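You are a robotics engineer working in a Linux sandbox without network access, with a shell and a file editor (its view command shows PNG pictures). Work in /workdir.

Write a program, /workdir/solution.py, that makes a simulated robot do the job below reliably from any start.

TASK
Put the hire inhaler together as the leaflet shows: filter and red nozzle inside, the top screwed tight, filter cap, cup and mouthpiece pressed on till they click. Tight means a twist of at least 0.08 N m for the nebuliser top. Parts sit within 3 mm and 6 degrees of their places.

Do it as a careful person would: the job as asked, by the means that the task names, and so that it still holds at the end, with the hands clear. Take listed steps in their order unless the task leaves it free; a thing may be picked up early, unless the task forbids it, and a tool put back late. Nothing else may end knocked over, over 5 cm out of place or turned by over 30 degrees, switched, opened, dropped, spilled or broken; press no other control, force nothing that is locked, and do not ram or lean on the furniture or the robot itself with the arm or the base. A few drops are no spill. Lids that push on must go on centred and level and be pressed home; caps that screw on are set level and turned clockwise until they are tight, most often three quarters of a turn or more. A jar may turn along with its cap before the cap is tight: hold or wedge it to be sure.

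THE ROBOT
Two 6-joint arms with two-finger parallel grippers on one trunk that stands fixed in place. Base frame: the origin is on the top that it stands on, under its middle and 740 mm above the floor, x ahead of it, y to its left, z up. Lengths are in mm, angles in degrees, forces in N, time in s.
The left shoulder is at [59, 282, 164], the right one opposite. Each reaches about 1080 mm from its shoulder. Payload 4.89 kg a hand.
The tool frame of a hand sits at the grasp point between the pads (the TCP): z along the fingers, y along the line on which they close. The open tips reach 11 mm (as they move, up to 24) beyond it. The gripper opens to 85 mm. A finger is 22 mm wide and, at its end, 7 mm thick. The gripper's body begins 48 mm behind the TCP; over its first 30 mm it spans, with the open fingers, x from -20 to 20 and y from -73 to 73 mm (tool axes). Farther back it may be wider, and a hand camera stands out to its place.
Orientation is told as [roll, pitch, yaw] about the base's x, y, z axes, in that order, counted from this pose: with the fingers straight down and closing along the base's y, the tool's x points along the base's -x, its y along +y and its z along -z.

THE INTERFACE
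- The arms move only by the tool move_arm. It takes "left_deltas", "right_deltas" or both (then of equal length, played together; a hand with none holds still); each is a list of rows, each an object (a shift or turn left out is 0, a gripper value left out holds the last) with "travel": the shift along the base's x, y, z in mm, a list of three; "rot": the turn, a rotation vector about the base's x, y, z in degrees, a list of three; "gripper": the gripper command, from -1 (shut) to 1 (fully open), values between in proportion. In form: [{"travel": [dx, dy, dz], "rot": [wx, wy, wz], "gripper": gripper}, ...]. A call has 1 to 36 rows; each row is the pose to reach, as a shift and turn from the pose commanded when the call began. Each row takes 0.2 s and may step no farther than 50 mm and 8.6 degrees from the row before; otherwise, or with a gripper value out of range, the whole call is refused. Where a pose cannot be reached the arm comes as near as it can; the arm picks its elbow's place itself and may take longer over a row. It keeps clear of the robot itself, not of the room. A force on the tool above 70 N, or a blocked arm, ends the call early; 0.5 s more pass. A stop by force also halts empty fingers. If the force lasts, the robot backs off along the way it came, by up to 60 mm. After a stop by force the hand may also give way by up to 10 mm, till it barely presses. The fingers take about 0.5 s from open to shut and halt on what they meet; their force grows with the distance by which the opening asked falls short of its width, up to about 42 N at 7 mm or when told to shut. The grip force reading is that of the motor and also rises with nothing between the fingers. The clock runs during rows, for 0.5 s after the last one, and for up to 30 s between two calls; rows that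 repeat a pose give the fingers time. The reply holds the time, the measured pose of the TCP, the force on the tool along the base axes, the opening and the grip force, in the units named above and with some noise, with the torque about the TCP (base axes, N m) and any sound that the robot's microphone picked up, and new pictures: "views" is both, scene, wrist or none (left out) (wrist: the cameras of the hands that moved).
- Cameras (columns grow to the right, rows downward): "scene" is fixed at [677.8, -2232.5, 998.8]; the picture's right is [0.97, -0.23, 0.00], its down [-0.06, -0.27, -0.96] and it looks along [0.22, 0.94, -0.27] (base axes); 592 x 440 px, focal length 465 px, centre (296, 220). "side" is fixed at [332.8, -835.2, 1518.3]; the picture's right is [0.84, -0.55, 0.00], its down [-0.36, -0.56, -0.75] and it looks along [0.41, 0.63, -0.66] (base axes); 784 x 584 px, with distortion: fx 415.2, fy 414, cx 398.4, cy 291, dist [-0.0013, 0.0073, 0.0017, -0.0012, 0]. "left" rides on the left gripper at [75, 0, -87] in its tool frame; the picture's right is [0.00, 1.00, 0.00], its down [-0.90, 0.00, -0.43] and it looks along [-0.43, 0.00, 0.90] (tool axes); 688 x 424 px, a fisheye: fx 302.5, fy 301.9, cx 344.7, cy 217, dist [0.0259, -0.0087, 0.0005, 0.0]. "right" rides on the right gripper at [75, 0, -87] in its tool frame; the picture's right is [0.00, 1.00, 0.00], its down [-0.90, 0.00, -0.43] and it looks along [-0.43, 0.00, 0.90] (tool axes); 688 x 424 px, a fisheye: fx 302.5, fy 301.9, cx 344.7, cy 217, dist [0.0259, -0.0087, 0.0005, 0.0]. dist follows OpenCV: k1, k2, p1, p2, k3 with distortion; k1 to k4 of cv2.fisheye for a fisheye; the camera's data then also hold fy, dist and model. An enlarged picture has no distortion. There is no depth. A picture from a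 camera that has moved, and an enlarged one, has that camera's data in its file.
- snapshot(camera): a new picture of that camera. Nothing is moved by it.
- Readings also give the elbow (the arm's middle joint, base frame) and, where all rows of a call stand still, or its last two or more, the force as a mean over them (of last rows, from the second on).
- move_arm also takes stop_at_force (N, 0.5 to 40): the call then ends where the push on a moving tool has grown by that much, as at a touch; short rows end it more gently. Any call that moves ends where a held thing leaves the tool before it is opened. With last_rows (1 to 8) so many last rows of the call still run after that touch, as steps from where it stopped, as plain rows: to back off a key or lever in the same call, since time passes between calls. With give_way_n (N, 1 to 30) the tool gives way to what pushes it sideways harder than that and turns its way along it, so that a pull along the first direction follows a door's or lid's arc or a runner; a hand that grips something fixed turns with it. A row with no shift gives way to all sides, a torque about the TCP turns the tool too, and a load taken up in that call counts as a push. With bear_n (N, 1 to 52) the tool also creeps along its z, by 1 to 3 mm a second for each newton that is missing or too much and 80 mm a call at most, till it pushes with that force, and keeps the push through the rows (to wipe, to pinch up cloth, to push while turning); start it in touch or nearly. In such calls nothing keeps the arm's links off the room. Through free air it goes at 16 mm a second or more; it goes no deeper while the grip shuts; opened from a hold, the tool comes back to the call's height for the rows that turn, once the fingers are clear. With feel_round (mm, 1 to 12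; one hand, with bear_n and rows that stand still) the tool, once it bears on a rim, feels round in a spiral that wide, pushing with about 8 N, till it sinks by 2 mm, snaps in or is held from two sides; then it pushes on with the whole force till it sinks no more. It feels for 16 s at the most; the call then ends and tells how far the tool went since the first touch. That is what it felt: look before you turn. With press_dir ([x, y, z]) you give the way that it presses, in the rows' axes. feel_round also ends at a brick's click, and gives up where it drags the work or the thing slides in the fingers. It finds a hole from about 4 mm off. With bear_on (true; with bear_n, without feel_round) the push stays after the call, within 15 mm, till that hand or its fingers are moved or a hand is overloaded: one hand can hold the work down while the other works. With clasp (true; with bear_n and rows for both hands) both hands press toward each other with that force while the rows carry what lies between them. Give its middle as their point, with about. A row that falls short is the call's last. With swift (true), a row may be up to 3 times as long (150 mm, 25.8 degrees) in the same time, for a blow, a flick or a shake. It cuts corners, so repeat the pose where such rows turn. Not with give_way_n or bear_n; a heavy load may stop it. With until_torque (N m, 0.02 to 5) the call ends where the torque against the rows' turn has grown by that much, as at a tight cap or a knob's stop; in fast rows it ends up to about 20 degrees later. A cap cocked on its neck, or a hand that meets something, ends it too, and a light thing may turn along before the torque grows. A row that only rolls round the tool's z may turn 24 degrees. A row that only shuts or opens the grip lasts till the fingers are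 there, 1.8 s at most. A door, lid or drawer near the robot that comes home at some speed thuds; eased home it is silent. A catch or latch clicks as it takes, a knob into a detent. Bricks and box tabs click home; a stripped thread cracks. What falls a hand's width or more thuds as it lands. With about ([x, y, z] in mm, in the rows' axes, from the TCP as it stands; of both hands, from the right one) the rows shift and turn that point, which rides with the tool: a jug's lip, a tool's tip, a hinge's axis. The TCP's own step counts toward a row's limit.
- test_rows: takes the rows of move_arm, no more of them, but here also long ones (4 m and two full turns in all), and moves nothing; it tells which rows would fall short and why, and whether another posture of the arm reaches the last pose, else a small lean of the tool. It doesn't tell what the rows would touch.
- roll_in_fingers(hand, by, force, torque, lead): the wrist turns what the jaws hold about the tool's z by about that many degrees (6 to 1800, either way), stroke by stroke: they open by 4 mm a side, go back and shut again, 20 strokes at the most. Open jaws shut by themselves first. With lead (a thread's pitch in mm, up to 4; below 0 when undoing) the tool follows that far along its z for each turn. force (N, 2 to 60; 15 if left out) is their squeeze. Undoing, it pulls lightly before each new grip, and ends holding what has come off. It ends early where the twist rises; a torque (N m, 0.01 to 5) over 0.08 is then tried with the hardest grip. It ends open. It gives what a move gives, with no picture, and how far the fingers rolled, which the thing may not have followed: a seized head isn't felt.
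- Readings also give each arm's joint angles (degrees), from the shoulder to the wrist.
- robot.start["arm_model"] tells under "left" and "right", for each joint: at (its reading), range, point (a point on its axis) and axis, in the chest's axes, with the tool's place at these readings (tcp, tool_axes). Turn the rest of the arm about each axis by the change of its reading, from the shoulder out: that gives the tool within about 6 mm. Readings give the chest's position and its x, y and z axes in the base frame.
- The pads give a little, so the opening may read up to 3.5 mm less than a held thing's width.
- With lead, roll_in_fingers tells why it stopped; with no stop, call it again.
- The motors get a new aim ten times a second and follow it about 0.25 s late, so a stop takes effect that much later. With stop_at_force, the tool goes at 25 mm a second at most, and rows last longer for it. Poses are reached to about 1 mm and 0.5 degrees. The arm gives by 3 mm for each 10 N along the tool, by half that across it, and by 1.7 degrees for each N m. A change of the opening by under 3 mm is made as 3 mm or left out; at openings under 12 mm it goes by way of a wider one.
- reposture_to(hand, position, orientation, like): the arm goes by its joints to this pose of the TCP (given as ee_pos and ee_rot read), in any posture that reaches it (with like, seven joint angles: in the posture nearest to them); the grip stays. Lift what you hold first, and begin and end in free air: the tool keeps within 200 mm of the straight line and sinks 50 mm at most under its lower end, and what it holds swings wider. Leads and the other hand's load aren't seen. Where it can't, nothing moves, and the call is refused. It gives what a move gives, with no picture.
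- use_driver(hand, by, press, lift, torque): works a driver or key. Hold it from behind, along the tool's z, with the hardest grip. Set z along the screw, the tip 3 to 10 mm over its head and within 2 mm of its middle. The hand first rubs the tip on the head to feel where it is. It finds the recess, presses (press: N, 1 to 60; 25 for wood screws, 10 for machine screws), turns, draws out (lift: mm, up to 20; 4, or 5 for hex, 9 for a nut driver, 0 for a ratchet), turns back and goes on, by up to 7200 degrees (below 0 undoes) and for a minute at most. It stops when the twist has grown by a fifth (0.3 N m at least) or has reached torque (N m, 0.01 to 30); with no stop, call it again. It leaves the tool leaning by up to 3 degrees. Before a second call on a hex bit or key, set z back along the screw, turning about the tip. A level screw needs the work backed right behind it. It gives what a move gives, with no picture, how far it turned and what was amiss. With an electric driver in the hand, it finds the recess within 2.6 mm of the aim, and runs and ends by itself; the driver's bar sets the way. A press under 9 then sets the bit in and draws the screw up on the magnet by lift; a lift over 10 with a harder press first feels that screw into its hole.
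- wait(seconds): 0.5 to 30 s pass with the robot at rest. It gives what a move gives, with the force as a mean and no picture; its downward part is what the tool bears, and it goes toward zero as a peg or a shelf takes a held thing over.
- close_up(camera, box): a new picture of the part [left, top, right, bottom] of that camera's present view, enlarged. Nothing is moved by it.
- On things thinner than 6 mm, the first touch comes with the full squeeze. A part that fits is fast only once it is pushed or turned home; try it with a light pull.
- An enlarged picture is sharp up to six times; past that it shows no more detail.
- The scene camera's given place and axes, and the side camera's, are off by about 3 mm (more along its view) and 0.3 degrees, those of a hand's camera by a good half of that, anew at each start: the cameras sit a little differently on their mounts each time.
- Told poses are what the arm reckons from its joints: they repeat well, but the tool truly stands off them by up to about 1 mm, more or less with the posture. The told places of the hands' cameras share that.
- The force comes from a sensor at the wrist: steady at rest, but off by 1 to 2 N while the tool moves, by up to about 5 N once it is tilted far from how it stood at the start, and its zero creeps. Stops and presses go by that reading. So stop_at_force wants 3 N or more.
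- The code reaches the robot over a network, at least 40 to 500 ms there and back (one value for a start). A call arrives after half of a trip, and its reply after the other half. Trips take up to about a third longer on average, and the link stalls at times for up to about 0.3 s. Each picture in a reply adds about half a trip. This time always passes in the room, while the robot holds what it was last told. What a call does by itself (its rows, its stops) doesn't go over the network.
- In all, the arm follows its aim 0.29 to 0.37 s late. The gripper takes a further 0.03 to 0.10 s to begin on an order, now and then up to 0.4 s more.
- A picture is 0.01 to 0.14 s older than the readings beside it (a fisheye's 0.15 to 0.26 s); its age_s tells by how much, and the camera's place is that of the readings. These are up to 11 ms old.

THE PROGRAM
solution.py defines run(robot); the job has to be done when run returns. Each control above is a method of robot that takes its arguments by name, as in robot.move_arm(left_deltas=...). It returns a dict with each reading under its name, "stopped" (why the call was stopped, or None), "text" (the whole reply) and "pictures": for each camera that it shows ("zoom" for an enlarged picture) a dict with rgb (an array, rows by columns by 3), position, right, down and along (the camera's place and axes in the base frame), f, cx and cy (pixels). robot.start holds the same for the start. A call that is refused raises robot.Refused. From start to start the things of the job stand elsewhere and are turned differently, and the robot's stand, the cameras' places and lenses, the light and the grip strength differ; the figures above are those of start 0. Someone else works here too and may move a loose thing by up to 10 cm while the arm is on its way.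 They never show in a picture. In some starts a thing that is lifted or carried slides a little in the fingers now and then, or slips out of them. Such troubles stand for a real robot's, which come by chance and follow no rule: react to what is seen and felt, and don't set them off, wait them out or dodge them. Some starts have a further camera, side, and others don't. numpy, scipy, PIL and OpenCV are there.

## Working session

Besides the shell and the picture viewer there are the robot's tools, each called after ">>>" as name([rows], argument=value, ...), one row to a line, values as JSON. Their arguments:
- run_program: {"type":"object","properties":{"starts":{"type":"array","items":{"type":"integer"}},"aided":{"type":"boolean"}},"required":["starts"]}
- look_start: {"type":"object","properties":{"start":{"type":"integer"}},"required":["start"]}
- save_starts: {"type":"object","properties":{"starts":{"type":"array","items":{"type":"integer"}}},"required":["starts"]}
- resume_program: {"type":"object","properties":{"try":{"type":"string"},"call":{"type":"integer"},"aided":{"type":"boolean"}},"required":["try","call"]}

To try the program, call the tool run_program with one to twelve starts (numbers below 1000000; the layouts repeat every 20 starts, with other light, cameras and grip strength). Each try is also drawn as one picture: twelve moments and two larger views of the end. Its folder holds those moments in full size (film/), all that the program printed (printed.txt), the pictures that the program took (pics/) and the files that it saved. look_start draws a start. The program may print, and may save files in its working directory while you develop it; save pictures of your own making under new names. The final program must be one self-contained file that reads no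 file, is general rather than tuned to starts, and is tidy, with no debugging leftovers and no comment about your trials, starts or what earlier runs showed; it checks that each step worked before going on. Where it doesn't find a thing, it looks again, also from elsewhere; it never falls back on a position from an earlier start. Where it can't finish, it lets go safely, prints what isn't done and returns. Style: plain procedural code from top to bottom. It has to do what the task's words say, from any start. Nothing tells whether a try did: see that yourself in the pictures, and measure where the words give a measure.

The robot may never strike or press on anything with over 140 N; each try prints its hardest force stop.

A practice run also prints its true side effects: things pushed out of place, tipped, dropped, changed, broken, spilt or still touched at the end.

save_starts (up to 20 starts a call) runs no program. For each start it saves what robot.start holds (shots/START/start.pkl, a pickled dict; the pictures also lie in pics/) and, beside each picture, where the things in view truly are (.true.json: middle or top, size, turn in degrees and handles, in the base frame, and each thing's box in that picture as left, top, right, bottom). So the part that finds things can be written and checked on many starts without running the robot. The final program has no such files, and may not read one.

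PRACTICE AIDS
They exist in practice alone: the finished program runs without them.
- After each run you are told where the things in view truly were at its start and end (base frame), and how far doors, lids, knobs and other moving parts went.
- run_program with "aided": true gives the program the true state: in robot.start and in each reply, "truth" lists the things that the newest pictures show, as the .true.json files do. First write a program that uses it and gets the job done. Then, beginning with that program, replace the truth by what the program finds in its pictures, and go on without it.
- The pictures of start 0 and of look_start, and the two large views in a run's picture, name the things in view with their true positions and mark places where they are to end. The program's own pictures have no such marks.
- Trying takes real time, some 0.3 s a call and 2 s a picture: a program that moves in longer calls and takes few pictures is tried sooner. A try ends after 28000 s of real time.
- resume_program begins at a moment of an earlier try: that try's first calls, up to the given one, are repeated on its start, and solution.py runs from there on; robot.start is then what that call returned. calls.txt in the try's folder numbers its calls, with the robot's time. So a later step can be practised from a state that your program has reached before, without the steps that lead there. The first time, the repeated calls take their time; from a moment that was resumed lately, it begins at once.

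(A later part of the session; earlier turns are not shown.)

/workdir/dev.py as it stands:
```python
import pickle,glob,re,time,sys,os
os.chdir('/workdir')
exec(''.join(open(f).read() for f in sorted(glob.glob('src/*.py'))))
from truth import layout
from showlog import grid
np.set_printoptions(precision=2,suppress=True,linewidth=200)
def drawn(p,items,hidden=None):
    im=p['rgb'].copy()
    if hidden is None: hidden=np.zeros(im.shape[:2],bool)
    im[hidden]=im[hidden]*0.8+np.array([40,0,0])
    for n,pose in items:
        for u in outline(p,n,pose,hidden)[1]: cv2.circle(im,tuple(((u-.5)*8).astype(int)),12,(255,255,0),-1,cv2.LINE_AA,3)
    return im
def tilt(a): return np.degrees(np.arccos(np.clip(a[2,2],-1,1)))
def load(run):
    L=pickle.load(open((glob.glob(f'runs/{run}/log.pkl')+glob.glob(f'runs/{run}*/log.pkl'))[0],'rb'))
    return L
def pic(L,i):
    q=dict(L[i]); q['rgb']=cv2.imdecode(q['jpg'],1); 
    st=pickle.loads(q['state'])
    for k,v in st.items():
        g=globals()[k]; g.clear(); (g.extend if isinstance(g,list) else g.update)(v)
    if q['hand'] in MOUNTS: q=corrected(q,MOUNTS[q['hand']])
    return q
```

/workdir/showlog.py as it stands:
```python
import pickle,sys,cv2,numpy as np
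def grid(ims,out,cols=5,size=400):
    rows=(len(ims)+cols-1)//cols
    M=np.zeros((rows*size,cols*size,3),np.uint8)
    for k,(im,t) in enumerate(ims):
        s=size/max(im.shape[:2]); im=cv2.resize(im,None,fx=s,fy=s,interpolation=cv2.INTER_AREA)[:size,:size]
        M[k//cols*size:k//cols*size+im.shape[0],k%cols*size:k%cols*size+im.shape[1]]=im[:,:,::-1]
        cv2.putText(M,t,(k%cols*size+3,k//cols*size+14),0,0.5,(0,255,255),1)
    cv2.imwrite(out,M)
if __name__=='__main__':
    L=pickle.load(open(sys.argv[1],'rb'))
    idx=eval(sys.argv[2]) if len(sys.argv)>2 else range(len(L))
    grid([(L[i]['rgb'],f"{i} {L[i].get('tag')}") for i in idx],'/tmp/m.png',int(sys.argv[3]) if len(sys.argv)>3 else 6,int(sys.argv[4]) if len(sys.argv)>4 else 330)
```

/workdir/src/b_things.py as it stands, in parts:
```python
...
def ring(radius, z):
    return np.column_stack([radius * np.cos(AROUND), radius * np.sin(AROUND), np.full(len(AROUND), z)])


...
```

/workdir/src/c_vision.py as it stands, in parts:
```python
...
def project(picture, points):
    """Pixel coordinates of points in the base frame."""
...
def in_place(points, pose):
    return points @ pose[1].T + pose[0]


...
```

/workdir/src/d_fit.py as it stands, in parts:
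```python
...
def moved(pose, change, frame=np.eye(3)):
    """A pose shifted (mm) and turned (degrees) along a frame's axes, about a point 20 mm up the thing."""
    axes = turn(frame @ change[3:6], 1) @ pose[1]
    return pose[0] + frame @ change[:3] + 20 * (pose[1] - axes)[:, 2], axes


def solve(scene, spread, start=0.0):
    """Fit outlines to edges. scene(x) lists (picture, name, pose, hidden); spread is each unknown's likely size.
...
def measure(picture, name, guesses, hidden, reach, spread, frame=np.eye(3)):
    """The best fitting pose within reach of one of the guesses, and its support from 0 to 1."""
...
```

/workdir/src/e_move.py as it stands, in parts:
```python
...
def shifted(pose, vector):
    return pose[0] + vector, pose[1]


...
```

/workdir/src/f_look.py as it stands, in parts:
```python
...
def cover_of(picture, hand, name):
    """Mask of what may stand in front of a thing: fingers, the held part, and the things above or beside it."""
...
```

View /workdir/start0/pics/000_side.png

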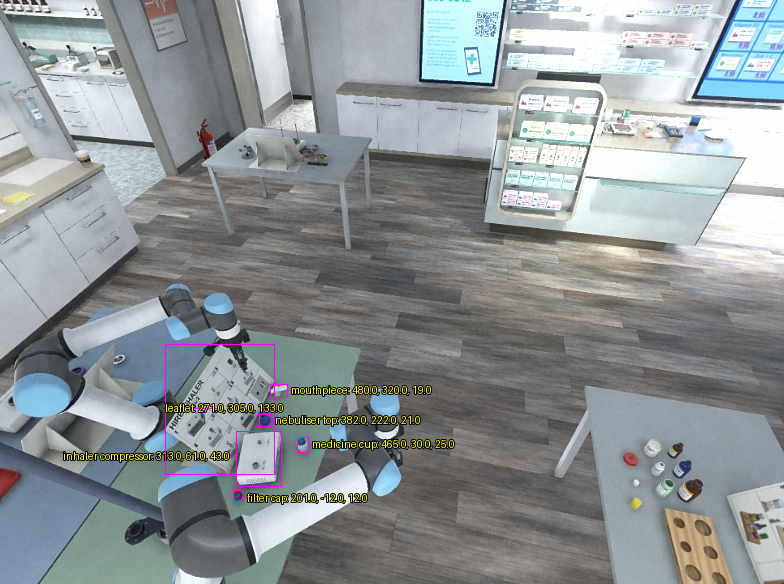

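```bash
cd /workdir && ls runs | tail -20; cat v.py v2.py truth.py t_held2.py; cat runs/017_start10/printed.txt | cut -c1-220
```

```text
013_start25
013_start31
013_start34
013_start51
014_start0
015_start0
016_start0
017_start1
017_start10
017_start11
017_start12
017_start2
017_start3
017_start4
017_start5
017_start6
017_start7
017_start8
017_start9
018_start6
from dev import *
L=load(sys.argv[1]); idx=eval(sys.argv[2]); cols=int(sys.argv[3]) if len(sys.argv)>3 else 3; size=int(sys.argv[4]) if len(sys.argv)>4 else 520
ims=[]
for i in idx:
    p=pic(L,i)
    ims.append((drawn(p,[(f[0],f[1]) for f in p['fits']]) if len(sys.argv)<6 else p['rgb'],f"{i} c{p['call']} "+' '.join(f"{f[0]} {f[2]:.2f}" for f in p['fits'])))
grid(ims,'/tmp/m.png',cols,size)
from dev import *
items=eval(sys.argv[1]); cols=int(sys.argv[2]); size=int(sys.argv[3]); ims=[]
for run,idx in items:
    L=load(run)
    for i in idx:
        p=pic(L,i)
        ims.append((drawn(p,[(f[0],f[1]) for f in p['fits'][-3:]]) if len(sys.argv)<5 else p['rgb'],f"{run[-2:]}:{i} c{p['call']} "+' '.join(f"{f[0][:8]} {f[2]:.2f}" for f in p['fits'][-3:])))
grid(ims,'/tmp/m.png',cols,size)
import json,glob,numpy as np
NAMES={'inhaler compressor':'compressor','air filter':'filter','nozzle insert':'nozzle','filter cap':'cap','medicine cup':'cup','nebuliser top':'top','mouthpiece':'mouthpiece','leaflet':'leaflet'}
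def base_of(t):
    n=NAMES[t['name']]; y=np.radians(t['yaw']); p=np.array(t['centre'],float); p[2]=0
    if n=='mouthpiece': p+=8.5*np.array([-np.sin(y),np.cos(y),0])
    return p,t['yaw']
def layout(s):
    th={}
    for f in glob.glob(f'/workdir/shots/{s%20}/pics/*.true.json'):
        for t in json.load(open(f))['things']:
            if t['name'] in NAMES and t['centre'][0]<700: th[NAMES[t['name']]]=base_of(t)
    if s%20==11: th['leaflet']=(np.array([407.,129,0]),-92)
    return th
from dev import *
data=[]
for s in range(1,13):
    L=load(f'017_start{s}')
    for i,q in enumerate(L):
        if not any(f[3] is None and f[0]=='filter' for f in q['fits']): continue
        p=pic(L,i); hand=q['hand']; name='filter'
        exp=held_pose(hand); frame=tool_pose(hand)[1]
        if exp[0][2]<5: exp=q['fits'][0][1]
        data.append((p,exp,frame,cover_of(p,hand,name)))
for mark in (None,(6.1,20),(6.5,19.8),(7,19),(6.8,19.4)):
    if mark: MARKS['filter']=[ring(*mark)]
    r=[]
    for p,exp,frame,hidden in data:
        ch,sup=solve(lambda x:[(p,'filter',moved(exp,x,frame),hidden)],(30,.5,30,.3,30,3))
        foot=(moved(exp,ch,frame)[0]-exp[0])@frame
        r.append((foot[0],foot[2],ch[4],sup))
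    r=np.array(r); print(mark,len(r),'mean',r.mean(0),'sd',r.std(0),'minsup',r[:,3].min().round(2))
ims=[]
for p,exp,frame,hidden in data[:24]:
    c=project(p,in_place(10*UP,exp)).astype(int); h=int(p['f']*16/np.linalg.norm(exp[0]-p['position']))
    ims.append((cv2.resize(p['rgb'][max(c[1]-h,0):c[1]+h,c[0]-h:c[0]+h],(300,300),interpolation=cv2.INTER_CUBIC),''))
grid(ims,'/tmp/m.png',6,280)
[ 15    21s]    pic 6 mouthpiece [109.2 197.5   0. ] d [21.9 -3.6  0. ] yaw -47.7 tilt 0.0 sup 0.39
[ 21    27s] found compressor [246.0, -17.0] 128/0 leaflet [201.0, -237.0] 130/0 top [161.0, 104.0] 0/0 cup [262.0, 136.0] 0/0 nozzle [504.0, -101.0] 0/0 mouthpiece [77.0, 186.0] 138/0 cap [372.0, -196.0] 163/0 filter [4
[ 30    46s] calibrated left [-0.59, 0.59, 3.68, 0.09, -0.13, -0.05] [246.1 -16.4   0. ] 128.1
[ 37    61s]       TRUE filter (442.0, -159.0, 10.0, 174.0, 0)
[ 39    64s]    pic 14 held filter  [-0.1  1.7 -0.  -0.   0.1 -0. ] at [ 442.5 -160.4    0. ] tilt 0.1 sup 1.00
[ 40    64s]       TRUE filter (442.0, -159.0, 35.0, 174.0, 0)
[ 40    66s] picked filter left yaw 210 w 13.6
[ 41    66s]       TRUE filter (439.0, -155.0, 10.0, 175.0, 0)
[ 41    66s]    ** move_arm [] stopped in row 3 (left hand): the held thing left the tool; the commanded pose is now the measured one
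Trying again: a part has slipped out of the fingers.
[ 47    73s] found filter [440.0, -156.0] 0/0 
[ 53    84s]       TRUE filter (440.0, -155.0, 10.0, 175.0, 0)
[ 55    86s]    pic 19 held filter  [-0.2  0.6 -0.  -0.   0.1  0. ] at [ 439.5 -156.5    0. ] tilt 0.1 sup 1.00
[ 56    86s]       TRUE filter (439.0, -155.0, 35.0, 175.0, 0)
[ 56    88s] picked filter left yaw 210 w 13.6
[ 57    88s]       TRUE filter (248.0, -62.0, 104.0, 163.0, 0)
[ 59    92s]    pic 20 held filter  [ 0.1  0.1 -0.1 -0.   0.3  0. ] at [247.6 -63.4  94. ] tilt 0.0 sup 0.97
[ 60    92s]       TRUE filter (275.0, -53.0, 101.0, 163.0, 0)
[ 61    94s]       TRUE filter (275.0, -53.0, 97.0, 163.0, 0)
[ 62    95s]       TRUE filter (275.0, -54.0, 90.0, 163.0, 0)
[ 63    98s]       TRUE filter (275.0, -54.0, 84.0, 163.0, 0)
[ 63   100s]    bear 18 {} grip 79.9:-0(1) 73.9:17(2) 
[ 69   110s]    bear 10 {} tips 74.7:0(1) 74.5:10(3) 
[ 73   114s]    pic 21 filter [275.9 -54.2  75. ] d [ 1.1  0.1 -0. ] yaw -11.8 tilt 0.0 sup 0.62
[ 79   126s]       TRUE cap (372.0, -194.0, 12.0, 163.0, 0)
[ 81   128s]    pic 23 held cap  [ 0.1 -0.1 -0.1 -0.   0.3  0.1] at [ 372.7 -195.2    0.1] tilt 0.3 sup 0.96
[ 82   128s]       TRUE cap (373.0, -194.0, 37.0, 163.0, 0)
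[ 82   130s] picked cap left yaw 233 w 27.3
[ 83   130s]       TRUE cap (246.0, -63.0, 117.0, 128.0, 0)
[ 85   134s]    pic 24 held cap  [ 0.3  0.1 -0.   0.   0.3  0.1] at [246.2 -63.6 104.5] tilt 0.4 sup 0.97
[ 85   134s]    pic 24 filter port [272.6 -54.2  74. ] d [-2.3  0.1  0. ] yaw 128.1 tilt 0.0 sup 0.43
[ 91   139s]    pic 27 filter port [275.4 -54.2  74. ] d [-3.2 -0.   0. ] yaw 129.6 tilt 0.0 sup 0.62
[ 91   139s] found compressor [246.0, -16.0] 128/0 
[ 92   139s]       TRUE cap (247.0, -62.0, 118.0, 128.0, 1)
[ 94   142s]    pic 28 held cap  [ 0.   0.3 -0.1 -0.  -0.1  0.1] at [247.6 -63.3 105.5] tilt 0.3 sup 0.97
[ 94   142s]    pic 28 filter port [272.5 -54.4  74. ] d [-2.9 -0.3  0. ] yaw 128.1 tilt 0.0 sup 0.48
[100   147s]    pic 31 filter port [275.5 -54.1  74. ] d [-3.3 -0.4  0. ] yaw 129.6 tilt 0.0 sup 0.62
[100   147s] found compressor [246.0, -16.0] 128/0 
[101   147s]       TRUE cap (247.0, -63.0, 117.0, 128.0, 1)
[103   150s]    pic 32 held cap  [ 0.1 -0.1  0.1  0.   0.1  0.1] at [247.3 -64.1 104.5] tilt 0.3 sup 0.99
[103   150s]    pic 32 filter port [272.5 -54.3  74. ] d [-3.  -0.1  0. ] yaw 128.2 tilt 0.0 sup 0.41
[109   155s]    pic 35 filter port [275.6 -54.4  74. ] d [-2.7  0.3  0. ] yaw 129.0 tilt 0.0 sup 0.67
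[109   155s] found compressor [246.0, -17.0] 128/0 
[110   155s]       TRUE cap (246.0, -63.0, 118.0, 128.0, 1)
[112   158s]    pic 36 held cap  [-0.1  0.  -0.5 -0.  -0.1  0. ] at [246.1 -63.6 105.8] tilt 0.4 sup 0.98
[112   158s]    pic 36 filter port [272.6 -54.4  74. ] d [-2.9 -0.1  0. ] yaw 128.1 tilt 0.0 sup 0.48
[118   164s]    pic 39 filter port [275.5 -54.2  74. ] d [-3.2 -0.4  0. ] yaw 129.6 tilt 0.0 sup 0.58
[118   164s] found compressor [246.0, -16.0] 128/0 
[119   164s]       TRUE cap (247.0, -62.0, 116.0, 128.0, 0)
[121   167s]    pic 40 held cap  [-0.1 -0.1  0.1 -0.  -0.1  0. ] at [247.6 -63.1 104.7] tilt 0.2 sup 0.97
[121   167s]    pic 40 filter port [272.5 -54.5  74. ] d [-2.9 -0.4  0. ] yaw 128.2 tilt 0.0 sup 0.49
[127   172s]    pic 43 filter port [275.4 -54.4  74. ] d [-3.4 -0.2  0. ] yaw 129.6 tilt 0.0 sup 0.72
[127   172s] found compressor [246.0, -17.0] 128/0 
[128   172s]       TRUE cap (246.0, -63.0, 116.0, 128.0, 1)
[130   175s]    pic 44 held cap  [ 0.   0.2  0.2 -0.   0.   0.1] at [246.3 -64.  104.7] tilt 0.3 sup 0.98
[130   175s]    pic 44 filter port [272.4 -54.6  74. ] d [-2.9 -0.3  0. ] yaw 128.1 tilt 0.0 sup 0.45
[136   180s]    pic 47 filter port [275.3 -54.5  74. ] d [-3.3  0.   0. ] yaw 129.4 tilt 0.0 sup 0.58
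[136   180s] found compressor [246.0, -17.0] 128/0 
Trying again: the cap would not go in.
[137   180s]       TRUE cap (246.0, -63.0, 167.0, 128.0, 1)
[138   182s]       TRUE cap (247.0, -63.0, 117.0, 127.0, 1)
[140   185s]    pic 48 held cap  [-0.2 -0.1 -0.1 -0.  -0.1  0. ] at [246.5 -64.  105.1] tilt 0.5 sup 0.98
[140   185s]    pic 48 filter port [272.2 -54.4  74. ] d [-3.  0.  0.] yaw 128.1 tilt 0.0 sup 0.45
[146   190s]    pic 51 filter port [275.4 -54.6  74. ] d [-2.7  0.2  0. ] yaw 129.0 tilt 0.0 sup 0.67
[146   190s] found compressor [246.0, -17.0] 128/0 
[147   190s]       TRUE cap (247.0, -63.0, 117.0, 127.0, 0)
[149   193s]    pic 52 held cap  [ 0.2 -0.   0.2 -0.   0.1  0.1] at [246.9 -64.  104.9] tilt 0.3 sup 0.98
[149   193s]    pic 52 filter port [272.6 -54.3  74. ] d [-2.7  0.2  0. ] yaw 128.1 tilt 0.0 sup 0.44
[155   198s]    pic 55 filter port [275.8 -54.6  74. ] d [-3.1  0.2  0. ] yaw 129.0 tilt 0.0 sup 0.70
[155   198s] found compressor [246.0, -17.0] 128/0 
[156   198s]       TRUE cap (247.0, -62.0, 117.0, 128.0, 1)
[158   201s]    pic 56 held cap  [ 0.1 -0.  -0.1  0.   0.1  0.1] at [247.2 -63.2 104.9] tilt 0.3 sup 0.98
[158   201s]    pic 56 filter port [272.6 -54.4  74. ] d [-3.  -0.1  0. ] yaw 128.1 tilt 0.0 sup 0.49
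[164   206s] found compressor [245.0, -17.0] 125/0 
[165   206s]       TRUE cap (245.0, -63.0, 117.0, 127.0, 0)
[167   209s]    pic 60 held cap  [-0.1  0.2 -0.2 -0.  -0.1  0. ] at [245.7 -63.9 105. ] tilt 0.3 sup 0.98
[167   209s]    pic 60 filter port [273.8 -54.4  74. ] d [ 2.4 -0.2  0. ] yaw 125.0 tilt 0.0 sup 0.58
[168   209s]       TRUE cap (269.0, -52.0, 114.0, 127.0, 1)
[169   211s]       TRUE cap (269.0, -52.0, 110.0, 127.0, 1)
[170   212s]       TRUE filter (276.0, -54.0, 84.0, 163.0, 0)
[170   212s]       TRUE cap (269.0, -52.0, 106.0, 127.0, 0)
[171   214s]       TRUE filter (276.0, -54.0, 84.0, 163.0, 4)
[171   214s]       TRUE cap (269.0, -52.0, 105.0, 126.0, 3)
[171   216s]    bear 18 {} grip 94.4:0(0) 93.2:16(4) 
[172   216s]       TRUE filter (275.0, -53.0, 84.0, 164.0, 4)
[172   216s]       TRUE cap (271.0, -50.0, 96.0, 124.0, 6)
[172   216s]    ** move_arm [] stopped in row 6 (left hand): it sank and bears again, or is held from two sides; the commanded pose is now the measured one
[172   223s]    bear 12 {'feel_round': 4} grip 93.2:16(4) 84.0:1(1) stopped in row 6 (left hand): it sank and bears again, or is held from two sides; the commanded pose is now the measured one
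[173   223s]       TRUE cap (271.0, -50.0, 117.0, 124.0, 6)
[174   225s]       TRUE cap (248.0, -61.0, 118.0, 124.0, 6)
[176   228s]    pic 61 held cap  [ 0.1 -0.5  0.  -0.1  0.9  0.7] at [248.1 -61.1 105.7] tilt 1.1 sup 0.65
[176   228s]    pic 61 filter port [271.7 -54.1  74. ] d [ 2.5 -1.1  0. ] yaw 121.0 tilt 0.1 sup 0.51
[182   233s]    pic 64 filter port [248.5 -30.   74. ] d [0. 0. 0.] yaw 94.3 tilt 0.3 sup 0.00
[182   233s]    pic 64 air port [236.7   6.1  74. ] d [-10.1  13.1   0. ] yaw 94.3 tilt 0.3 sup 0.06
[182   233s]    pic 64 filter port [247.3 -13.4  74. ] d [0. 0. 0.] yaw -86.3 tilt 0.4 sup 0.00
[182   233s]    pic 64 air port [241.1 -23.3  74. ] d [-6.6 -2.5  0. ] yaw -86.3 tilt 0.4 sup 0.03
[184   234s]    pic 65 filter port [247.6 -17.4  74. ] d [0. 0. 0.] yaw 93.7 tilt 0.9 sup 0.00
[184   234s]    pic 65 air port [247.6 -17.4  74. ] d [0. 0. 0.] yaw 93.7 tilt 0.9 sup 0.00
[184   234s]    pic 65 filter port [247.6 -17.4  74. ] d [0. 0. 0.] yaw -86.3 tilt 1.2 sup 0.00
[184   234s]    pic 65 air port [247.6 -17.4  74. ] d [0. 0. 0.] yaw -86.3 tilt 1.2 sup 0.00
[186   236s]    pic 66 filter port [200.1   8.9  73.9] d [0. 0. 0.] yaw 1.3 tilt 2.6 sup 0.00
[186   236s]    pic 66 air port [200.1   8.9  73.9] d [0. 0. 0.] yaw 1.3 tilt 2.6 sup 0.00
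[186   236s]    pic 66 filter port [200.1   8.9  73.8] d [0. 0. 0.] yaw -178.7 tilt 3.7 sup 0.00
[186   236s]    pic 66 air port [200.1   8.9  73.8] d [0. 0. 0.] yaw -178.7 tilt 3.7 sup 0.00
[188   238s]    pic 67 filter port [200.1   8.9  73.3] d [0. 0. 0.] yaw 0.0 tilt 7.9 sup 0.00
[188   238s]    pic 67 air port [200.1   8.9  73.3] d [0. 0. 0.] yaw 0.0 tilt 7.9 sup 0.00
[188   238s]    pic 67 filter port [200.1   8.9  72.6] d [0. 0. 0.] yaw 0.0 tilt 11.1 sup 0.00
[188   238s]    pic 67 air port [200.1   8.9  72.6] d [0. 0. 0.] yaw 0.0 tilt 11.1 sup 0.00
[188   238s] found  MISSING compressor
[189   238s]       TRUE cap (264.0, 310.0, 585.0, -166.0, 3)
[193   245s]    pic 70 filter port [249.3 -18.8  67.9] d [0. 0. 0.] yaw 0.0 tilt 23.4 sup 0.00
[193   245s]    pic 70 air port [249.3 -18.8  67.9] d [0. 0. 0.] yaw 0.0 tilt 23.4 sup 0.00
[193   245s]    pic 70 filter port [249.3 -18.8  62.4] d [0. 0. 0.] yaw 0.0 tilt 32.6 sup 0.00
[193   245s]    pic 70 air port [249.3 -18.8  62.4] d [0. 0. 0.] yaw 0.0 tilt 32.6 sup 0.00
[195   246s]    pic 71 filter port [249.3 -18.8  34.2] d [0. 0. 0.] yaw 0.0 tilt 62.4 sup 0.00
[195   246s]    pic 71 air port [249.3 -18.8  34.2] d [0. 0. 0.] yaw 0.0 tilt 62.4 sup 0.00
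[195   246s]    pic 71 filter port [249.3 -18.8  15.8] d [0. 0. 0.] yaw 0.0 tilt 77.6 sup 0.00
[195   246s]    pic 71 air port [249.3 -18.8  15.8] d [0. 0. 0.] yaw 0.0 tilt 77.6 sup 0.00
[197   248s]    pic 72 filter port [192.5  21.1   0.1] d [0. 0. 0.] yaw 0.0 tilt 89.9 sup 0.00
[197   248s]    pic 72 air port [192.5  21.1   0.1] d [0. 0. 0.] yaw 0.0 tilt 89.9 sup 0.00
[197   248s]    pic 72 filter port [192.5  21.1   0. ] d [0. 0. 0.] yaw 0.0 tilt 90.0 sup 0.00
[197   248s]    pic 72 air port [192.5  21.1   0. ] d [0. 0. 0.] yaw 0.0 tilt 90.0 sup 0.00
[199   250s]    pic 73 filter port [192.5  21.1   0. ] d [0. 0. 0.] yaw 0.0 tilt 90.0 sup 0.00
[199   250s]    pic 73 air port [192.5  21.1   0. ] d [0. 0. 0.] yaw 0.0 tilt 90.0 sup 0.00
[199   250s]    pic 73 filter port [192.5  21.1   0. ] d [0. 0. 0.] yaw 0.0 tilt 90.0 sup 0.00
[199   250s]    pic 73 air port [192.5  21.1   0. ] d [0. 0. 0.] yaw 0.0 tilt 90.0 sup 0.00
[201   251s]    pic 74 filter port [229.5  47.2   0. ] d [0. 0. 0.] yaw 0.0 tilt 90.0 sup 0.00
[201   251s]    pic 74 air port [229.5  47.2   0. ] d [0. 0. 0.] yaw 0.0 tilt 90.0 sup 0.00
[201   251s]    pic 74 filter port [229.5  47.2   0. ] d [0. 0. 0.] yaw 0.0 tilt 90.0 sup 0.00
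[201   251s]    pic 74 air port [229.5  47.2   0. ] d [0. 0. 0.] yaw 0.0 tilt 90.0 sup 0.00
[203   253s]    pic 75 filter port [229.5  47.2   0. ] d [0. 0. 0.] yaw 0.0 tilt 90.0 sup 0.00
[203   253s]    pic 75 air port [229.5  47.2   0. ] d [0. 0. 0.] yaw 0.0 tilt 90.0 sup 0.00
[203   253s]    pic 75 filter port [229.5  47.2   0. ] d [0. 0. 0.] yaw 0.0 tilt 90.0 sup 0.00
[203   253s]    pic 75 air port [229.5  47.2   0. ] d [0. 0. 0.] yaw 0.0 tilt 90.0 sup 0.00
[203   253s] found  MISSING compressor
[204   253s]       TRUE cap (301.0, 1.0, 318.0, 137.0, 7)
[208   259s]    pic 78 filter port [245.9 -18.7   0. ] d [0. 0. 0.] yaw 0.0 tilt 90.0 sup 0.00
[208   259s]    pic 78 air port [245.9 -18.7   0. ] d [0. 0. 0.] yaw 0.0 tilt 90.0 sup 0.00
[208   259s]    pic 78 filter port [245.9 -18.7   0. ] d [0. 0. 0.] yaw 0.0 tilt 90.0 sup 0.00
[208   259s]    pic 78 air port [245.9 -18.7   0. ] d [0. 0. 0.] yaw 0.0 tilt 90.0 sup 0.00
[210   261s]    pic 79 filter port [245.9 -18.7   0. ] d [0. 0. 0.] yaw 0.0 tilt 90.0 sup 0.00
[210   261s]    pic 79 air port [245.9 -18.7   0. ] d [0. 0. 0.] yaw 0.0 tilt 90.0 sup 0.00
[210   261s]    pic 79 filter port [245.9 -18.7   0. ] d [0. 0. 0.] yaw 0.0 tilt 90.0 sup 0.00
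[210   261s]    pic 79 air port [245.9 -18.7   0. ] d [0. 0. 0.] yaw 0.0 tilt 90.0 sup 0.00
[213   264s]    pic 80 filter port [-106.5 -343.     0. ] d [0. 0. 0.] yaw 0.0 tilt 90.0 sup 0.00
[213   264s]    pic 80 air port [-106.5 -343.     0. ] d [0. 0. 0.] yaw 0.0 tilt 90.0 sup 0.00
[213   264s]    pic 80 filter port [-106.5 -343.     0. ] d [0. 0. 0.] yaw 0.0 tilt 90.0 sup 0.00
[213   264s]    pic 80 air port [-106.5 -343.     0. ] d [0. 0. 0.] yaw 0.0 tilt 90.0 sup 0.00
[215   265s]    pic 81 filter port [267.8 -76.1   0. ] d [0. 0. 0.] yaw 0.0 tilt 90.0 sup 0.00
[215   265s]    pic 81 air port [267.8 -76.1   0. ] d [0. 0. 0.] yaw 0.0 tilt 90.0 sup 0.00
[215   265s]    pic 81 filter port [267.8 -76.1   0. ] d [0. 0. 0.] yaw 0.0 tilt 90.0 sup 0.00
[215   265s]    pic 81 air port [267.8 -76.1   0. ] d [0. 0. 0.] yaw 0.0 tilt 90.0 sup 0.00
[217   267s]    pic 82 filter port [267.8 -76.1   0. ] d [0. 0. 0.] yaw 0.0 tilt 90.0 sup 0.00
[217   267s]    pic 82 air port [267.8 -76.1   0. ] d [0. 0. 0.] yaw 0.0 tilt 90.0 sup 0.00
[217   267s]    pic 82 filter port [267.8 -76.1   0. ] d [0. 0. 0.] yaw 0.0 tilt 90.0 sup 0.00
[217   267s]    pic 82 air port [267.8 -76.1   0. ] d [0. 0. 0.] yaw 0.0 tilt 90.0 sup 0.00
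[217   267s] found  MISSING compressor
[218   267s]       TRUE cap (264.0, 309.0, 586.0, -167.0, 3)
[223   276s]    pic 85 filter port [249.3 -15.6   0. ] d [0. 0. 0.] yaw 0.0 tilt 90.0 sup 0.00
[223   276s]    pic 85 air port [249.3 -15.6   0. ] d [0. 0. 0.] yaw 0.0 tilt 90.0 sup 0.00
[223   276s]    pic 85 filter port [249.3 -15.6   0. ] d [0. 0. 0.] yaw 0.0 tilt 90.0 sup 0.00
[223   276s]    pic 85 air port [249.3 -15.6   0. ] d [0. 0. 0.] yaw 0.0 tilt 90.0 sup 0.00
[225   278s]    pic 86 filter port [249.3 -15.6   0. ] d [0. 0. 0.] yaw 0.0 tilt 90.0 sup 0.00
[225   278s]    pic 86 air port [249.3 -15.6   0. ] d [0. 0. 0.] yaw 0.0 tilt 90.0 sup 0.00
[225   278s]    pic 86 filter port [249.3 -15.6   0. ] d [0. 0. 0.] yaw 0.0 tilt 90.0 sup 0.00
[225   278s]    pic 86 air port [249.3 -15.6   0. ] d [0. 0. 0.] yaw 0.0 tilt 90.0 sup 0.00
[227   279s]    pic 87 filter port [227.3  50.8   0. ] d [0. 0. 0.] yaw 0.0 tilt 90.0 sup 0.00
[227   279s]    pic 87 air port [227.3  50.8   0. ] d [0. 0. 0.] yaw 0.0 tilt 90.0 sup 0.00
[227   279s]    pic 87 filter port [227.3  50.8   0. ] d [0. 0. 0.] yaw 0.0 tilt 90.0 sup 0.00
[227   279s]    pic 87 air port [227.3  50.8   0. ] d [0. 0. 0.] yaw 0.0 tilt 90.0 sup 0.00
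[229   281s]    pic 88 filter port [227.3  50.8   0. ] d [0. 0. 0.] yaw 0.0 tilt 90.0 sup 0.00
[229   281s]    pic 88 air port [227.3  50.8   0. ] d [0. 0. 0.] yaw 0.0 tilt 90.0 sup 0.00
[229   281s]    pic 88 filter port [227.3  50.8   0. ] d [0. 0. 0.] yaw 0.0 tilt 90.0 sup 0.00
[229   281s]    pic 88 air port [227.3  50.8   0. ] d [0. 0. 0.] yaw 0.0 tilt 90.0 sup 0.00
[231   282s]    pic 89 filter port [207.8 -26.8   0. ] d [0. 0. 0.] yaw 0.0 tilt 90.0 sup 0.00
[231   282s]    pic 89 air port [207.8 -26.8   0. ] d [0. 0. 0.] yaw 0.0 tilt 90.0 sup 0.00
[231   282s]    pic 89 filter port [207.8 -26.8   0. ] d [0. 0. 0.] yaw 0.0 tilt 90.0 sup 0.00
[231   282s]    pic 89 air port [207.8 -26.8   0. ] d [0. 0. 0.] yaw 0.0 tilt 90.0 sup 0.00
[233   284s]    pic 90 filter port [207.8 -26.8   0. ] d [0. 0. 0.] yaw 0.0 tilt 90.0 sup 0.00
[233   284s]    pic 90 air port [207.8 -26.8   0. ] d [0. 0. 0.] yaw 0.0 tilt 90.0 sup 0.00
[233   284s]    pic 90 filter port [207.8 -26.8   0. ] d [0. 0. 0.] yaw 0.0 tilt 90.0 sup 0.00
[233   284s]    pic 90 air port [207.8 -26.8   0. ] d [0. 0. 0.] yaw 0.0 tilt 90.0 sup 0.00
[233   284s] found  MISSING compressor
[235   287s]       TRUE cap (150.0, 152.0, 317.0, 137.0, 7)
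[239   293s]    pic 93 filter port [247.2 -18.8   0. ] d [0. 0. 0.] yaw 0.0 tilt 90.0 sup 0.00
[239   293s]    pic 93 air port [247.2 -18.8   0. ] d [0. 0. 0.] yaw 0.0 tilt 90.0 sup 0.00
[239   293s]    pic 93 filter port [247.2 -18.8   0. ] d [0. 0. 0.] yaw 0.0 tilt 90.0 sup 0.00
[239   293s]    pic 93 air port [247.2 -18.8   0. ] d [0. 0. 0.] yaw 0.0 tilt 90.0 sup 0.00
[241   294s]    pic 94 filter port [247.2 -18.8   0. ] d [0. 0. 0.] yaw 0.0 tilt 90.0 sup 0.00
[241   294s]    pic 94 air port [247.2 -18.8   0. ] d [0. 0. 0.] yaw 0.0 tilt 90.0 sup 0.00
[241   294s]    pic 94 filter port [247.2 -18.8   0. ] d [0. 0. 0.] yaw 0.0 tilt 90.0 sup 0.00
[241   294s]    pic 94 air port [247.2 -18.8   0. ] d [0. 0. 0.] yaw 0.0 tilt 90.0 sup 0.00
[243   296s]    pic 95 filter port [206.7  -1.    0. ] d [0. 0. 0.] yaw 0.0 tilt 90.0 sup 0.00
[243   296s]    pic 95 air port [206.7  -1.    0. ] d [0. 0. 0.] yaw 0.0 tilt 90.0 sup 0.00
[243   296s]    pic 95 filter port [206.7  -1.    0. ] d [0. 0. 0.] yaw 0.0 tilt 90.0 sup 0.00
[243   296s]    pic 95 air port [206.7  -1.    0. ] d [0. 0. 0.] yaw 0.0 tilt 90.0 sup 0.00
[245   297s]    pic 96 filter port [206.7  -1.    0. ] d [0. 0. 0.] yaw 0.0 tilt 90.0 sup 0.00
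[245   297s]    pic 96 air port [206.7  -1.    0. ] d [0. 0. 0.] yaw 0.0 tilt 90.0 sup 0.00
[245   297s]    pic 96 filter port [206.7  -1.    0. ] d [0. 0. 0.] yaw 0.0 tilt 90.0 sup 0.00
[245   297s]    pic 96 air port [206.7  -1.    0. ] d [0. 0. 0.] yaw 0.0 tilt 90.0 sup 0.00
[247   299s]    pic 97 filter port [261.6 -70.3   0. ] d [0. 0. 0.] yaw 0.0 tilt 90.0 sup 0.00
[247   299s]    pic 97 air port [261.6 -70.3   0. ] d [0. 0. 0.] yaw 0.0 tilt 90.0 sup 0.00
[247   299s]    pic 97 filter port [261.6 -70.3   0. ] d [0. 0. 0.] yaw 0.0 tilt 90.0 sup 0.00
[247   299s]    pic 97 air port [261.6 -70.3   0. ] d [0. 0. 0.] yaw 0.0 tilt 90.0 sup 0.00
[249   300s]    pic 98 filter port [261.6 -70.3   0. ] d [0. 0. 0.] yaw 0.0 tilt 90.0 sup 0.00
[249   300s]    pic 98 air port [261.6 -70.3   0. ] d [0. 0. 0.] yaw 0.0 tilt 90.0 sup 0.00
[249   300s]    pic 98 filter port [261.6 -70.3   0. ] d [0. 0. 0.] yaw 0.0 tilt 90.0 sup 0.00
[249   300s]    pic 98 air port [261.6 -70.3   0. ] d [0. 0. 0.] yaw 0.0 tilt 90.0 sup 0.00
[249   300s] found  MISSING compressor
[250   300s]       TRUE cap (452.0, 201.0, 318.0, 167.0, 7)
[252   304s]       TRUE cap (451.0, 201.0, 318.0, 167.0, 7)
[253   304s]       TRUE cap (451.0, 201.0, 318.0, 166.0, 7)
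[254   306s]    pic 101 filter port [247.8 -19.5   0. ] d [0. 0. 0.] yaw 0.0 tilt 90.0 sup 0.00
[254   306s]    pic 101 air port [247.8 -19.5   0. ] d [0. 0. 0.] yaw 0.0 tilt 90.0 sup 0.00
[254   306s]    pic 101 filter port [247.8 -19.5   0. ] d [0. 0. 0.] yaw 0.0 tilt 90.0 sup 0.00
[254   306s]    pic 101 air port [247.8 -19.5   0. ] d [0. 0. 0.] yaw 0.0 tilt 90.0 sup 0.00
[256   307s]    pic 102 filter port [247.8 -19.5   0. ] d [0. 0. 0.] yaw 0.0 tilt 90.0 sup 0.00
[256   307s]    pic 102 air port [247.8 -19.5   0. ] d [0. 0. 0.] yaw 0.0 tilt 90.0 sup 0.00
[256   307s]    pic 102 filter port [247.8 -19.5   0. ] d [0. 0. 0.] yaw 0.0 tilt 90.0 sup 0.00
[256   307s]    pic 102 air port [247.8 -19.5   0. ] d [0. 0. 0.] yaw 0.0 tilt 90.0 sup 0.00
[260   311s]    pic 103 filter port [272.2 -82.1   0. ] d [0. 0. 0.] yaw 0.0 tilt 90.0 sup 0.00
[260   311s]    pic 103 air port [272.2 -82.1   0. ] d [0. 0. 0.] yaw 0.0 tilt 90.0 sup 0.00
[260   311s]    pic 103 filter port [272.2 -82.1   0. ] d [0. 0. 0.] yaw 0.0 tilt 90.0 sup 0.00
[260   311s]    pic 103 air port [272.2 -82.1   0. ] d [0. 0. 0.] yaw 0.0 tilt 90.0 sup 0.00
[262   313s]    pic 104 filter port [272.2 -82.1   0. ] d [0. 0. 0.] yaw 0.0 tilt 90.0 sup 0.00
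[262   313s]    pic 104 air port [272.2 -82.1   0. ] d [0. 0. 0.] yaw 0.0 tilt 90.0 sup 0.00
[262   313s]    pic 104 filter port [272.2 -82.1   0. ] d [0. 0. 0.] yaw 0.0 tilt 90.0 sup 0.00
[262   313s]    pic 104 air port [272.2 -82.1   0. ] d [0. 0. 0.] yaw 0.0 tilt 90.0 sup 0.00
[262   313s] found  MISSING compressor
[263   313s]       TRUE cap (263.0, 310.0, 585.0, -167.0, 3)
[264   316s]       TRUE cap (264.0, 310.0, 585.0, -167.0, 3)
[268   322s]    pic 107 filter port [253.1 -15.1   0. ] d [0. 0. 0.] yaw 0.0 tilt 90.0 sup 0.00
[268   322s]    pic 107 air port [253.1 -15.1   0. ] d [0. 0. 0.] yaw 0.0 tilt 90.0 sup 0.00
[268   322s]    pic 107 filter port [253.1 -15.1   0. ] d [0. 0. 0.] yaw 0.0 tilt 90.0 sup 0.00
[268   322s]    pic 107 air port [253.1 -15.1   0. ] d [0. 0. 0.] yaw 0.0 tilt 90.0 sup 0.00
[270   324s]    pic 108 filter port [253.1 -15.1   0. ] d [0. 0. 0.] yaw 0.0 tilt 90.0 sup 0.00
[270   324s]    pic 108 air port [253.1 -15.1   0. ] d [0. 0. 0.] yaw 0.0 tilt 90.0 sup 0.00
[270   324s]    pic 108 filter port [253.1 -15.1   0. ] d [0. 0. 0.] yaw 0.0 tilt 90.0 sup 0.00
[270   324s]    pic 108 air port [253.1 -15.1   0. ] d [0. 0. 0.] yaw 0.0 tilt 90.0 sup 0.00
[272   325s]    pic 109 filter port [-40.1 223.5   0. ] d [0. 0. 0.] yaw 0.0 tilt 90.0 sup 0.00
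[272   325s]    pic 109 air port [-40.1 223.5   0. ] d [0. 0. 0.] yaw 0.0 tilt 90.0 sup 0.00
[272   325s]    pic 109 filter port [-40.1 223.5   0. ] d [0. 0. 0.] yaw 0.0 tilt 90.0 sup 0.00
[272   325s]    pic 109 air port [-40.1 223.5   0. ] d [0. 0. 0.] yaw 0.0 tilt 90.0 sup 0.00
[274   327s]    pic 110 filter port [-40.1 223.5   0. ] d [0. 0. 0.] yaw 0.0 tilt 90.0 sup 0.00
[274   327s]    pic 110 air port [-40.1 223.5   0. ] d [0. 0. 0.] yaw 0.0 tilt 90.0 sup 0.00
[274   327s]    pic 110 filter port [-40.1 223.5   0. ] d [0. 0. 0.] yaw 0.0 tilt 90.0 sup 0.00
[274   327s]    pic 110 air port [-40.1 223.5   0. ] d [0. 0. 0.] yaw 0.0 tilt 90.0 sup 0.00
[276   328s]    pic 111 filter port [227.3  48.    0. ] d [0. 0. 0.] yaw 0.0 tilt 90.0 sup 0.00
[276   328s]    pic 111 air port [227.3  48.    0. ] d [0. 0. 0.] yaw 0.0 tilt 90.0 sup 0.00
[276   328s]    pic 111 filter port [227.3  48.    0. ] d [0. 0. 0.] yaw 0.0 tilt 90.0 sup 0.00
[276   328s]    pic 111 air port [227.3  48.    0. ] d [0. 0. 0.] yaw 0.0 tilt 90.0 sup 0.00
[278   330s]    pic 112 filter port [227.3  48.    0. ] d [0. 0. 0.] yaw 0.0 tilt 90.0 sup 0.00
[278   330s]    pic 112 air port [227.3  48.    0. ] d [0. 0. 0.] yaw 0.0 tilt 90.0 sup 0.00
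[278   330s]    pic 112 filter port [227.3  48.    0. ] d [0. 0. 0.] yaw 0.0 tilt 90.0 sup 0.00
[278   330s]    pic 112 air port [227.3  48.    0. ] d [0. 0. 0.] yaw 0.0 tilt 90.0 sup 0.00
[278   330s] found  MISSING compressor
Trying again: could not find the compressor.
Traceback (most recent call last):
  File "solution.py", line 1244, in run
    try: _run(_R)
         ~~~~^^^^
  File "solution.py", line 1168, in run
    fit_part(robot, to_do[0])
    ~~~~~~~~^^^^^^^^^^^^^^^^^
  File "solution.py", line 1132, in fit_part
    set_in(robot, hand)
    ~~~~~~^^^^^^^^^^^^^
  File "solution.py", line 981, in set_in
    travel(robot, hand, plan_seat(hand, HELD[hand])[1])
    ~~~~~~^^^^^^^^^^^^^^^^^^^^^^^^^^^^^^^^^^^^^^^^^^^^^
  File "solution.py", line 644, in travel
    if follow(robot, hand, [arm_frames(hand, joints)[:2] for joints in best[1][:-1]] + [goal]):
       ~~~~~~^^^^^^^^^^^^^^^^^^^^^^^^^^^^^^^^^^^^^^^^^^^^^^^^^^^^^^^^^^^^^^^^^^^^^^^^^^^^^^^^^
  File "solution.py", line 588, in follow
    swing = Rotation.from_matrix(goal_axes @ axes.T).as_rotvec(degrees=True)
            ~~~~~~~~~~~~~~~~~~~~^^^^^^^^^^^^^^^^^^^^
  File "scipy/spatial/transform/_rotation.pyx", line 1143, in scipy.spatial.transform._rotation.Rotation.from_matrix
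ValueError: Non-positive determinant (left-handed or null coordinate frame) in rotation matrix 0: [[0. 0. 0.]
 [0. 0. 0.]
 [0. 0. 0.]].

[278   330s] END cpu 17 real 549
```

```bash
cd /workdir && cat > t_fp.py <<'E'
from dev import *
ims=[]
for s in range(1,13):
    L=load(f'017_start{s}')
    for i,q in enumerate(L):
        f=[f for f in q['fits'] if f[0]=='filter port']
        p=pic(L,i)
        if not f or 'filter' not in ATTACHED or not HELD: continue
        pose=f[0][1]; c=project(p,in_place(12*UP,pose)).astype(int); h=int(p['f']*24/np.linalg.norm(pose[0]-p['position']))
        im=drawn(p,[('filter port',pose)],cover_of(p,q['hand'],'filter port')) if len(sys.argv)<2 else p['rgb']
        ims.append((cv2.resize(im[max(c[1]-h,0):c[1]+h,max(c[0]-h,0):c[0]+h],(320,320),interpolation=cv2.INTER_CUBIC),f'{s}:{i} {f[0][2]:.2f}'))
        break
grid(ims,'/tmp/m.png',4,320)
E
python3 t_fp.py
```

```text
(no output)
```

View /tmp/m.png

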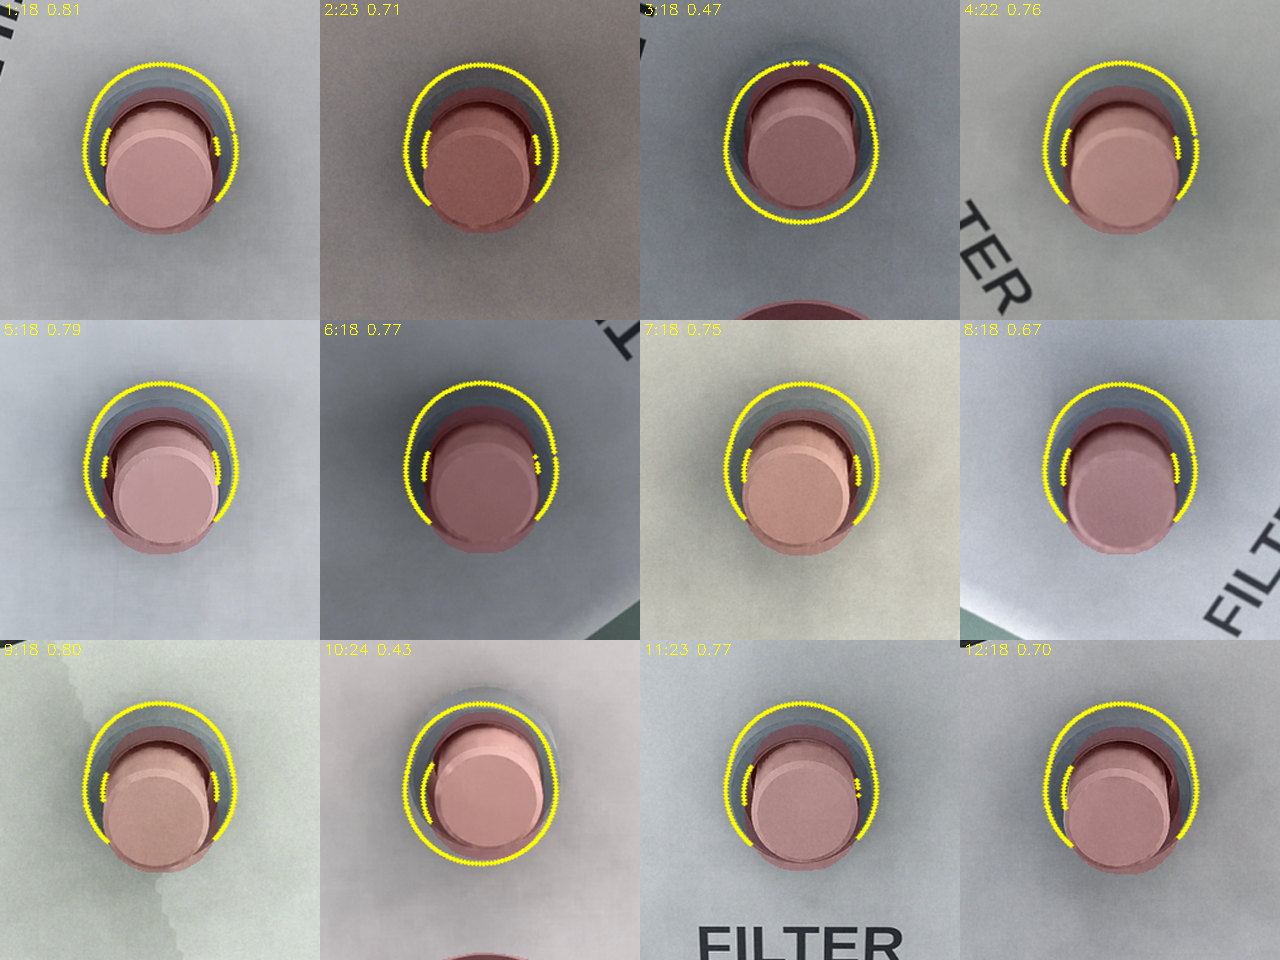

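```bash
cd /workdir && cat > t_fp2.py <<'E'
from dev import *
MARKS['filter']=[ring(6.2,20)]
PIECES['filled port']=PIECES['filter port']+[p+0.3*UP for p in PIECES['filter']]
MARKS['filled port']=[ring(6.2,20.3)]
PIECES['filled B']=PIECES['filled port']; MARKS['filled B']=[ring(6.2,20.3),ring(9.2,10.3)]
rng=np.random.default_rng(0)
res={}
for s in range(1,13):
    L=load(f'017_start{s}'); n=0
    for i,q in enumerate(L):
        f=[f for f in q['fits'] if f[0] in('filter port','filter')]
        p=pic(L,i)
        if not f or 'filter' not in ATTACHED or 'cap' in ATTACHED: continue
        if s in (3,10) and i>28: continue
        if n==0: base=PLACES['filter port']
        n+=1
        hand=q['hand']
        ch,sup=solve(lambda x:[(p,'filter port',moved(PLACES['filter port'],x),cover_of(p,hand,'filter port'))],(1.5,1.5,0,0,0,0))
        ref=moved(PLACES['filter port'],ch); hid=cover_of(p,hand,'filter')
        out=f'{s}:{i} ref {ch[:2]} {sup:.2f}'
        for name in('filled port','filled B','filter'):
            r=[]
            for k in range(4):
                g=shifted(ref,np.append(rng.uniform(-7,7,2),0.3*(name=='filter')))
                pose,su=measure(p,name,[g],hid,12,(3,3,0,0,0,0)); r.append((np.linalg.norm((pose[0]-ref[0])[:2]),su))
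            r=np.array(r); out+=f' | {name[-4:]} {r[:,0].max():.1f} {r[:,1].min():.2f}'
        print(out)
# false acceptance: composite on the empty port
for s in range(1,13):
    L=load(f'017_start{s}')
    for i,q in enumerate(L):
        p=pic(L,i)
        if HELD and 'filter' not in ATTACHED and any(f[0]=='filter port' for f in q['fits']):
            print([round(measure(p,n,[PLACES['filter port']],cover_of(p,q['hand'],'filter port'),12,(3,3,0,0,0,0))[1],2) for n in('filled port','filled B','filter')],end=' ');break
print()
import collections
d=collections.defaultdict(list)
for s in range(1,13):
    for q in load(f'017_start{s}')[:60]:
        for f in q['fits']:
            if f[3] is None: d[f[0]].append(f[2])
for k,v in d.items(): print(k,np.percentile(v,[0,10,25,50,90]))
E
python3 t_fp2.py
```

```text
1:15 ref [ 0.15 -0.06] 0.80 | port 0.0 0.55 | ed B 1.0 0.38 | lter 0.5 0.66
1:18 ref [ 0.1  -0.09] 0.78 | port 0.1 0.59 | ed B 0.4 0.38 | lter 0.5 0.59
2:20 ref [0.2  0.12] 0.78 | port 0.1 0.53 | ed B 1.1 0.36 | lter 0.6 0.65
2:23 ref [-0.02  0.05] 0.71 | port 0.0 0.61 | ed B 0.9 0.43 | lter 0.7 0.61
3:15 ref [-0.06  0.  ] 0.78 | port 0.0 0.60 | ed B 1.0 0.36 | lter 0.6 0.67
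3:18 ref [-0.25  0.13] 0.73 | port 0.1 0.54 | ed B 0.5 0.39 | lter 0.6 0.58
3:21 ref [-0.26 -0.03] 0.65 | port 0.5 0.61 | ed B 0.9 0.52 | lter 0.8 0.64
3:22 ref [1.59 1.11] 0.25 | port 8.3 0.49 | ed B 8.7 0.40 | lter 8.0 0.35
3:23 ref [-0.19  0.02] 0.66 | port 0.2 0.52 | ed B 0.6 0.35 | lter 0.6 0.59
3:24 ref [0.65 2.07] 0.34 | port 9.2 0.41 | ed B 9.0 0.42 | lter 8.1 0.40
3:25 ref [0.2  0.61] 0.56 | port 0.3 0.63 | ed B 0.3 0.57 | lter 0.2 0.70
3:26 ref [0.93 2.18] 0.32 | port 23.3 0.42 | ed B 9.1 0.38 | lter 17.9 0.40
4:19 ref [-0.02 -0.14] 0.74 | port 0.1 0.53 | ed B 0.6 0.40 | lter 0.6 0.61
4:22 ref [ 0.04 -0.16] 0.77 | port 0.0 0.60 | ed B 0.9 0.35 | lter 0.5 0.58
5:15 ref [0.04 0.21] 0.82 | port 0.1 0.59 | ed B 0.5 0.42 | lter 0.6 0.70
5:18 ref [0.15 0.06] 0.77 | port 0.2 0.61 | ed B 0.6 0.43 | lter 0.6 0.58
6:15 ref [-0.11 -0.14] 0.70 | port 0.1 0.62 | ed B 0.6 0.44 | lter 0.6 0.72
6:18 ref [-0.12  0.19] 0.77 | port 0.1 0.60 | ed B 0.2 0.46 | lter 0.7 0.66
7:15 ref [ 0.05 -0.2 ] 0.79 | port 0.0 0.58 | ed B 0.5 0.38 | lter 0.5 0.64
7:18 ref [ 0.22 -0.18] 0.75 | port 0.1 0.58 | ed B 0.7 0.39 | lter 0.6 0.62
8:15 ref [-0.11  0.21] 0.63 | port 0.1 0.56 | ed B 1.0 0.37 | lter 0.5 0.77
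8:18 ref [-0.04  0.08] 0.66 | port 0.1 0.49 | ed B 0.8 0.38 | lter 0.4 0.46
9:15 ref [-0.13 -0.09] 0.86 | port 0.1 0.62 | ed B 0.5 0.37 | lter 0.6 0.64
9:18 ref [-0.01  0.08] 0.80 | port 0.1 0.67 | ed B 0.2 0.48 | lter 0.6 0.65
10:21 ref [0.1  0.38] 0.73 | port 0.1 0.60 | ed B 0.6 0.29 | lter 0.6 0.66
10:24 ref [0.21 0.35] 0.60 | port 0.3 0.50 | ed B 0.6 0.42 | lter 0.6 0.61
10:27 ref [-2.17 -0.24] 0.84 | port 2.8 0.66 | ed B 2.8 0.57 | lter 2.9 0.73
10:28 ref [-0.17  0.07] 0.60 | port 0.2 0.54 | ed B 0.6 0.44 | lter 0.6 0.64
11:20 ref [-0.27  0.14] 0.76 | port 0.0 0.62 | ed B 1.1 0.39 | lter 0.6 0.71
11:23 ref [-0.28  0.22] 0.76 | port 0.2 0.70 | ed B 1.2 0.39 | lter 0.8 0.62
12:15 ref [0.09 0.04] 0.78 | port 0.0 0.62 | ed B 0.0 0.45 | lter 0.7 0.65
12:18 ref [0.29 0.22] 0.71 | port 0.0 0.59 | ed B 0.7 0.37 | lter 0.6 0.61
[0.57, 0.38, 0.44] [0.2, 0.15, 0.17] [0.58, 0.36, 0.42] [0.08, 0.07, 0.1] [0.52, 0.42, 0.46] [0.51, 0.29, 0.38] [0.56, 0.39, 0.37] [0.53, 0.38, 0.36] [0.61, 0.42, 0.42] [0.58, 0.36, 0.45] [0.54, 0.34, 0.47] [0.56, 0.37, 0.45] 
filter [0.75 0.86 0.89 0.91 0.97]
cap [0.2  0.34 0.92 0.97 0.99]
cup [0.93 0.95 0.96 0.97 0.98]
nozzle [0.78 0.87 0.91 0.92 0.97]
top [0.94 0.95 0.95 0.98 0.99]
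mouthpiece [0.14 0.2  0.21 0.75 0.87]
```

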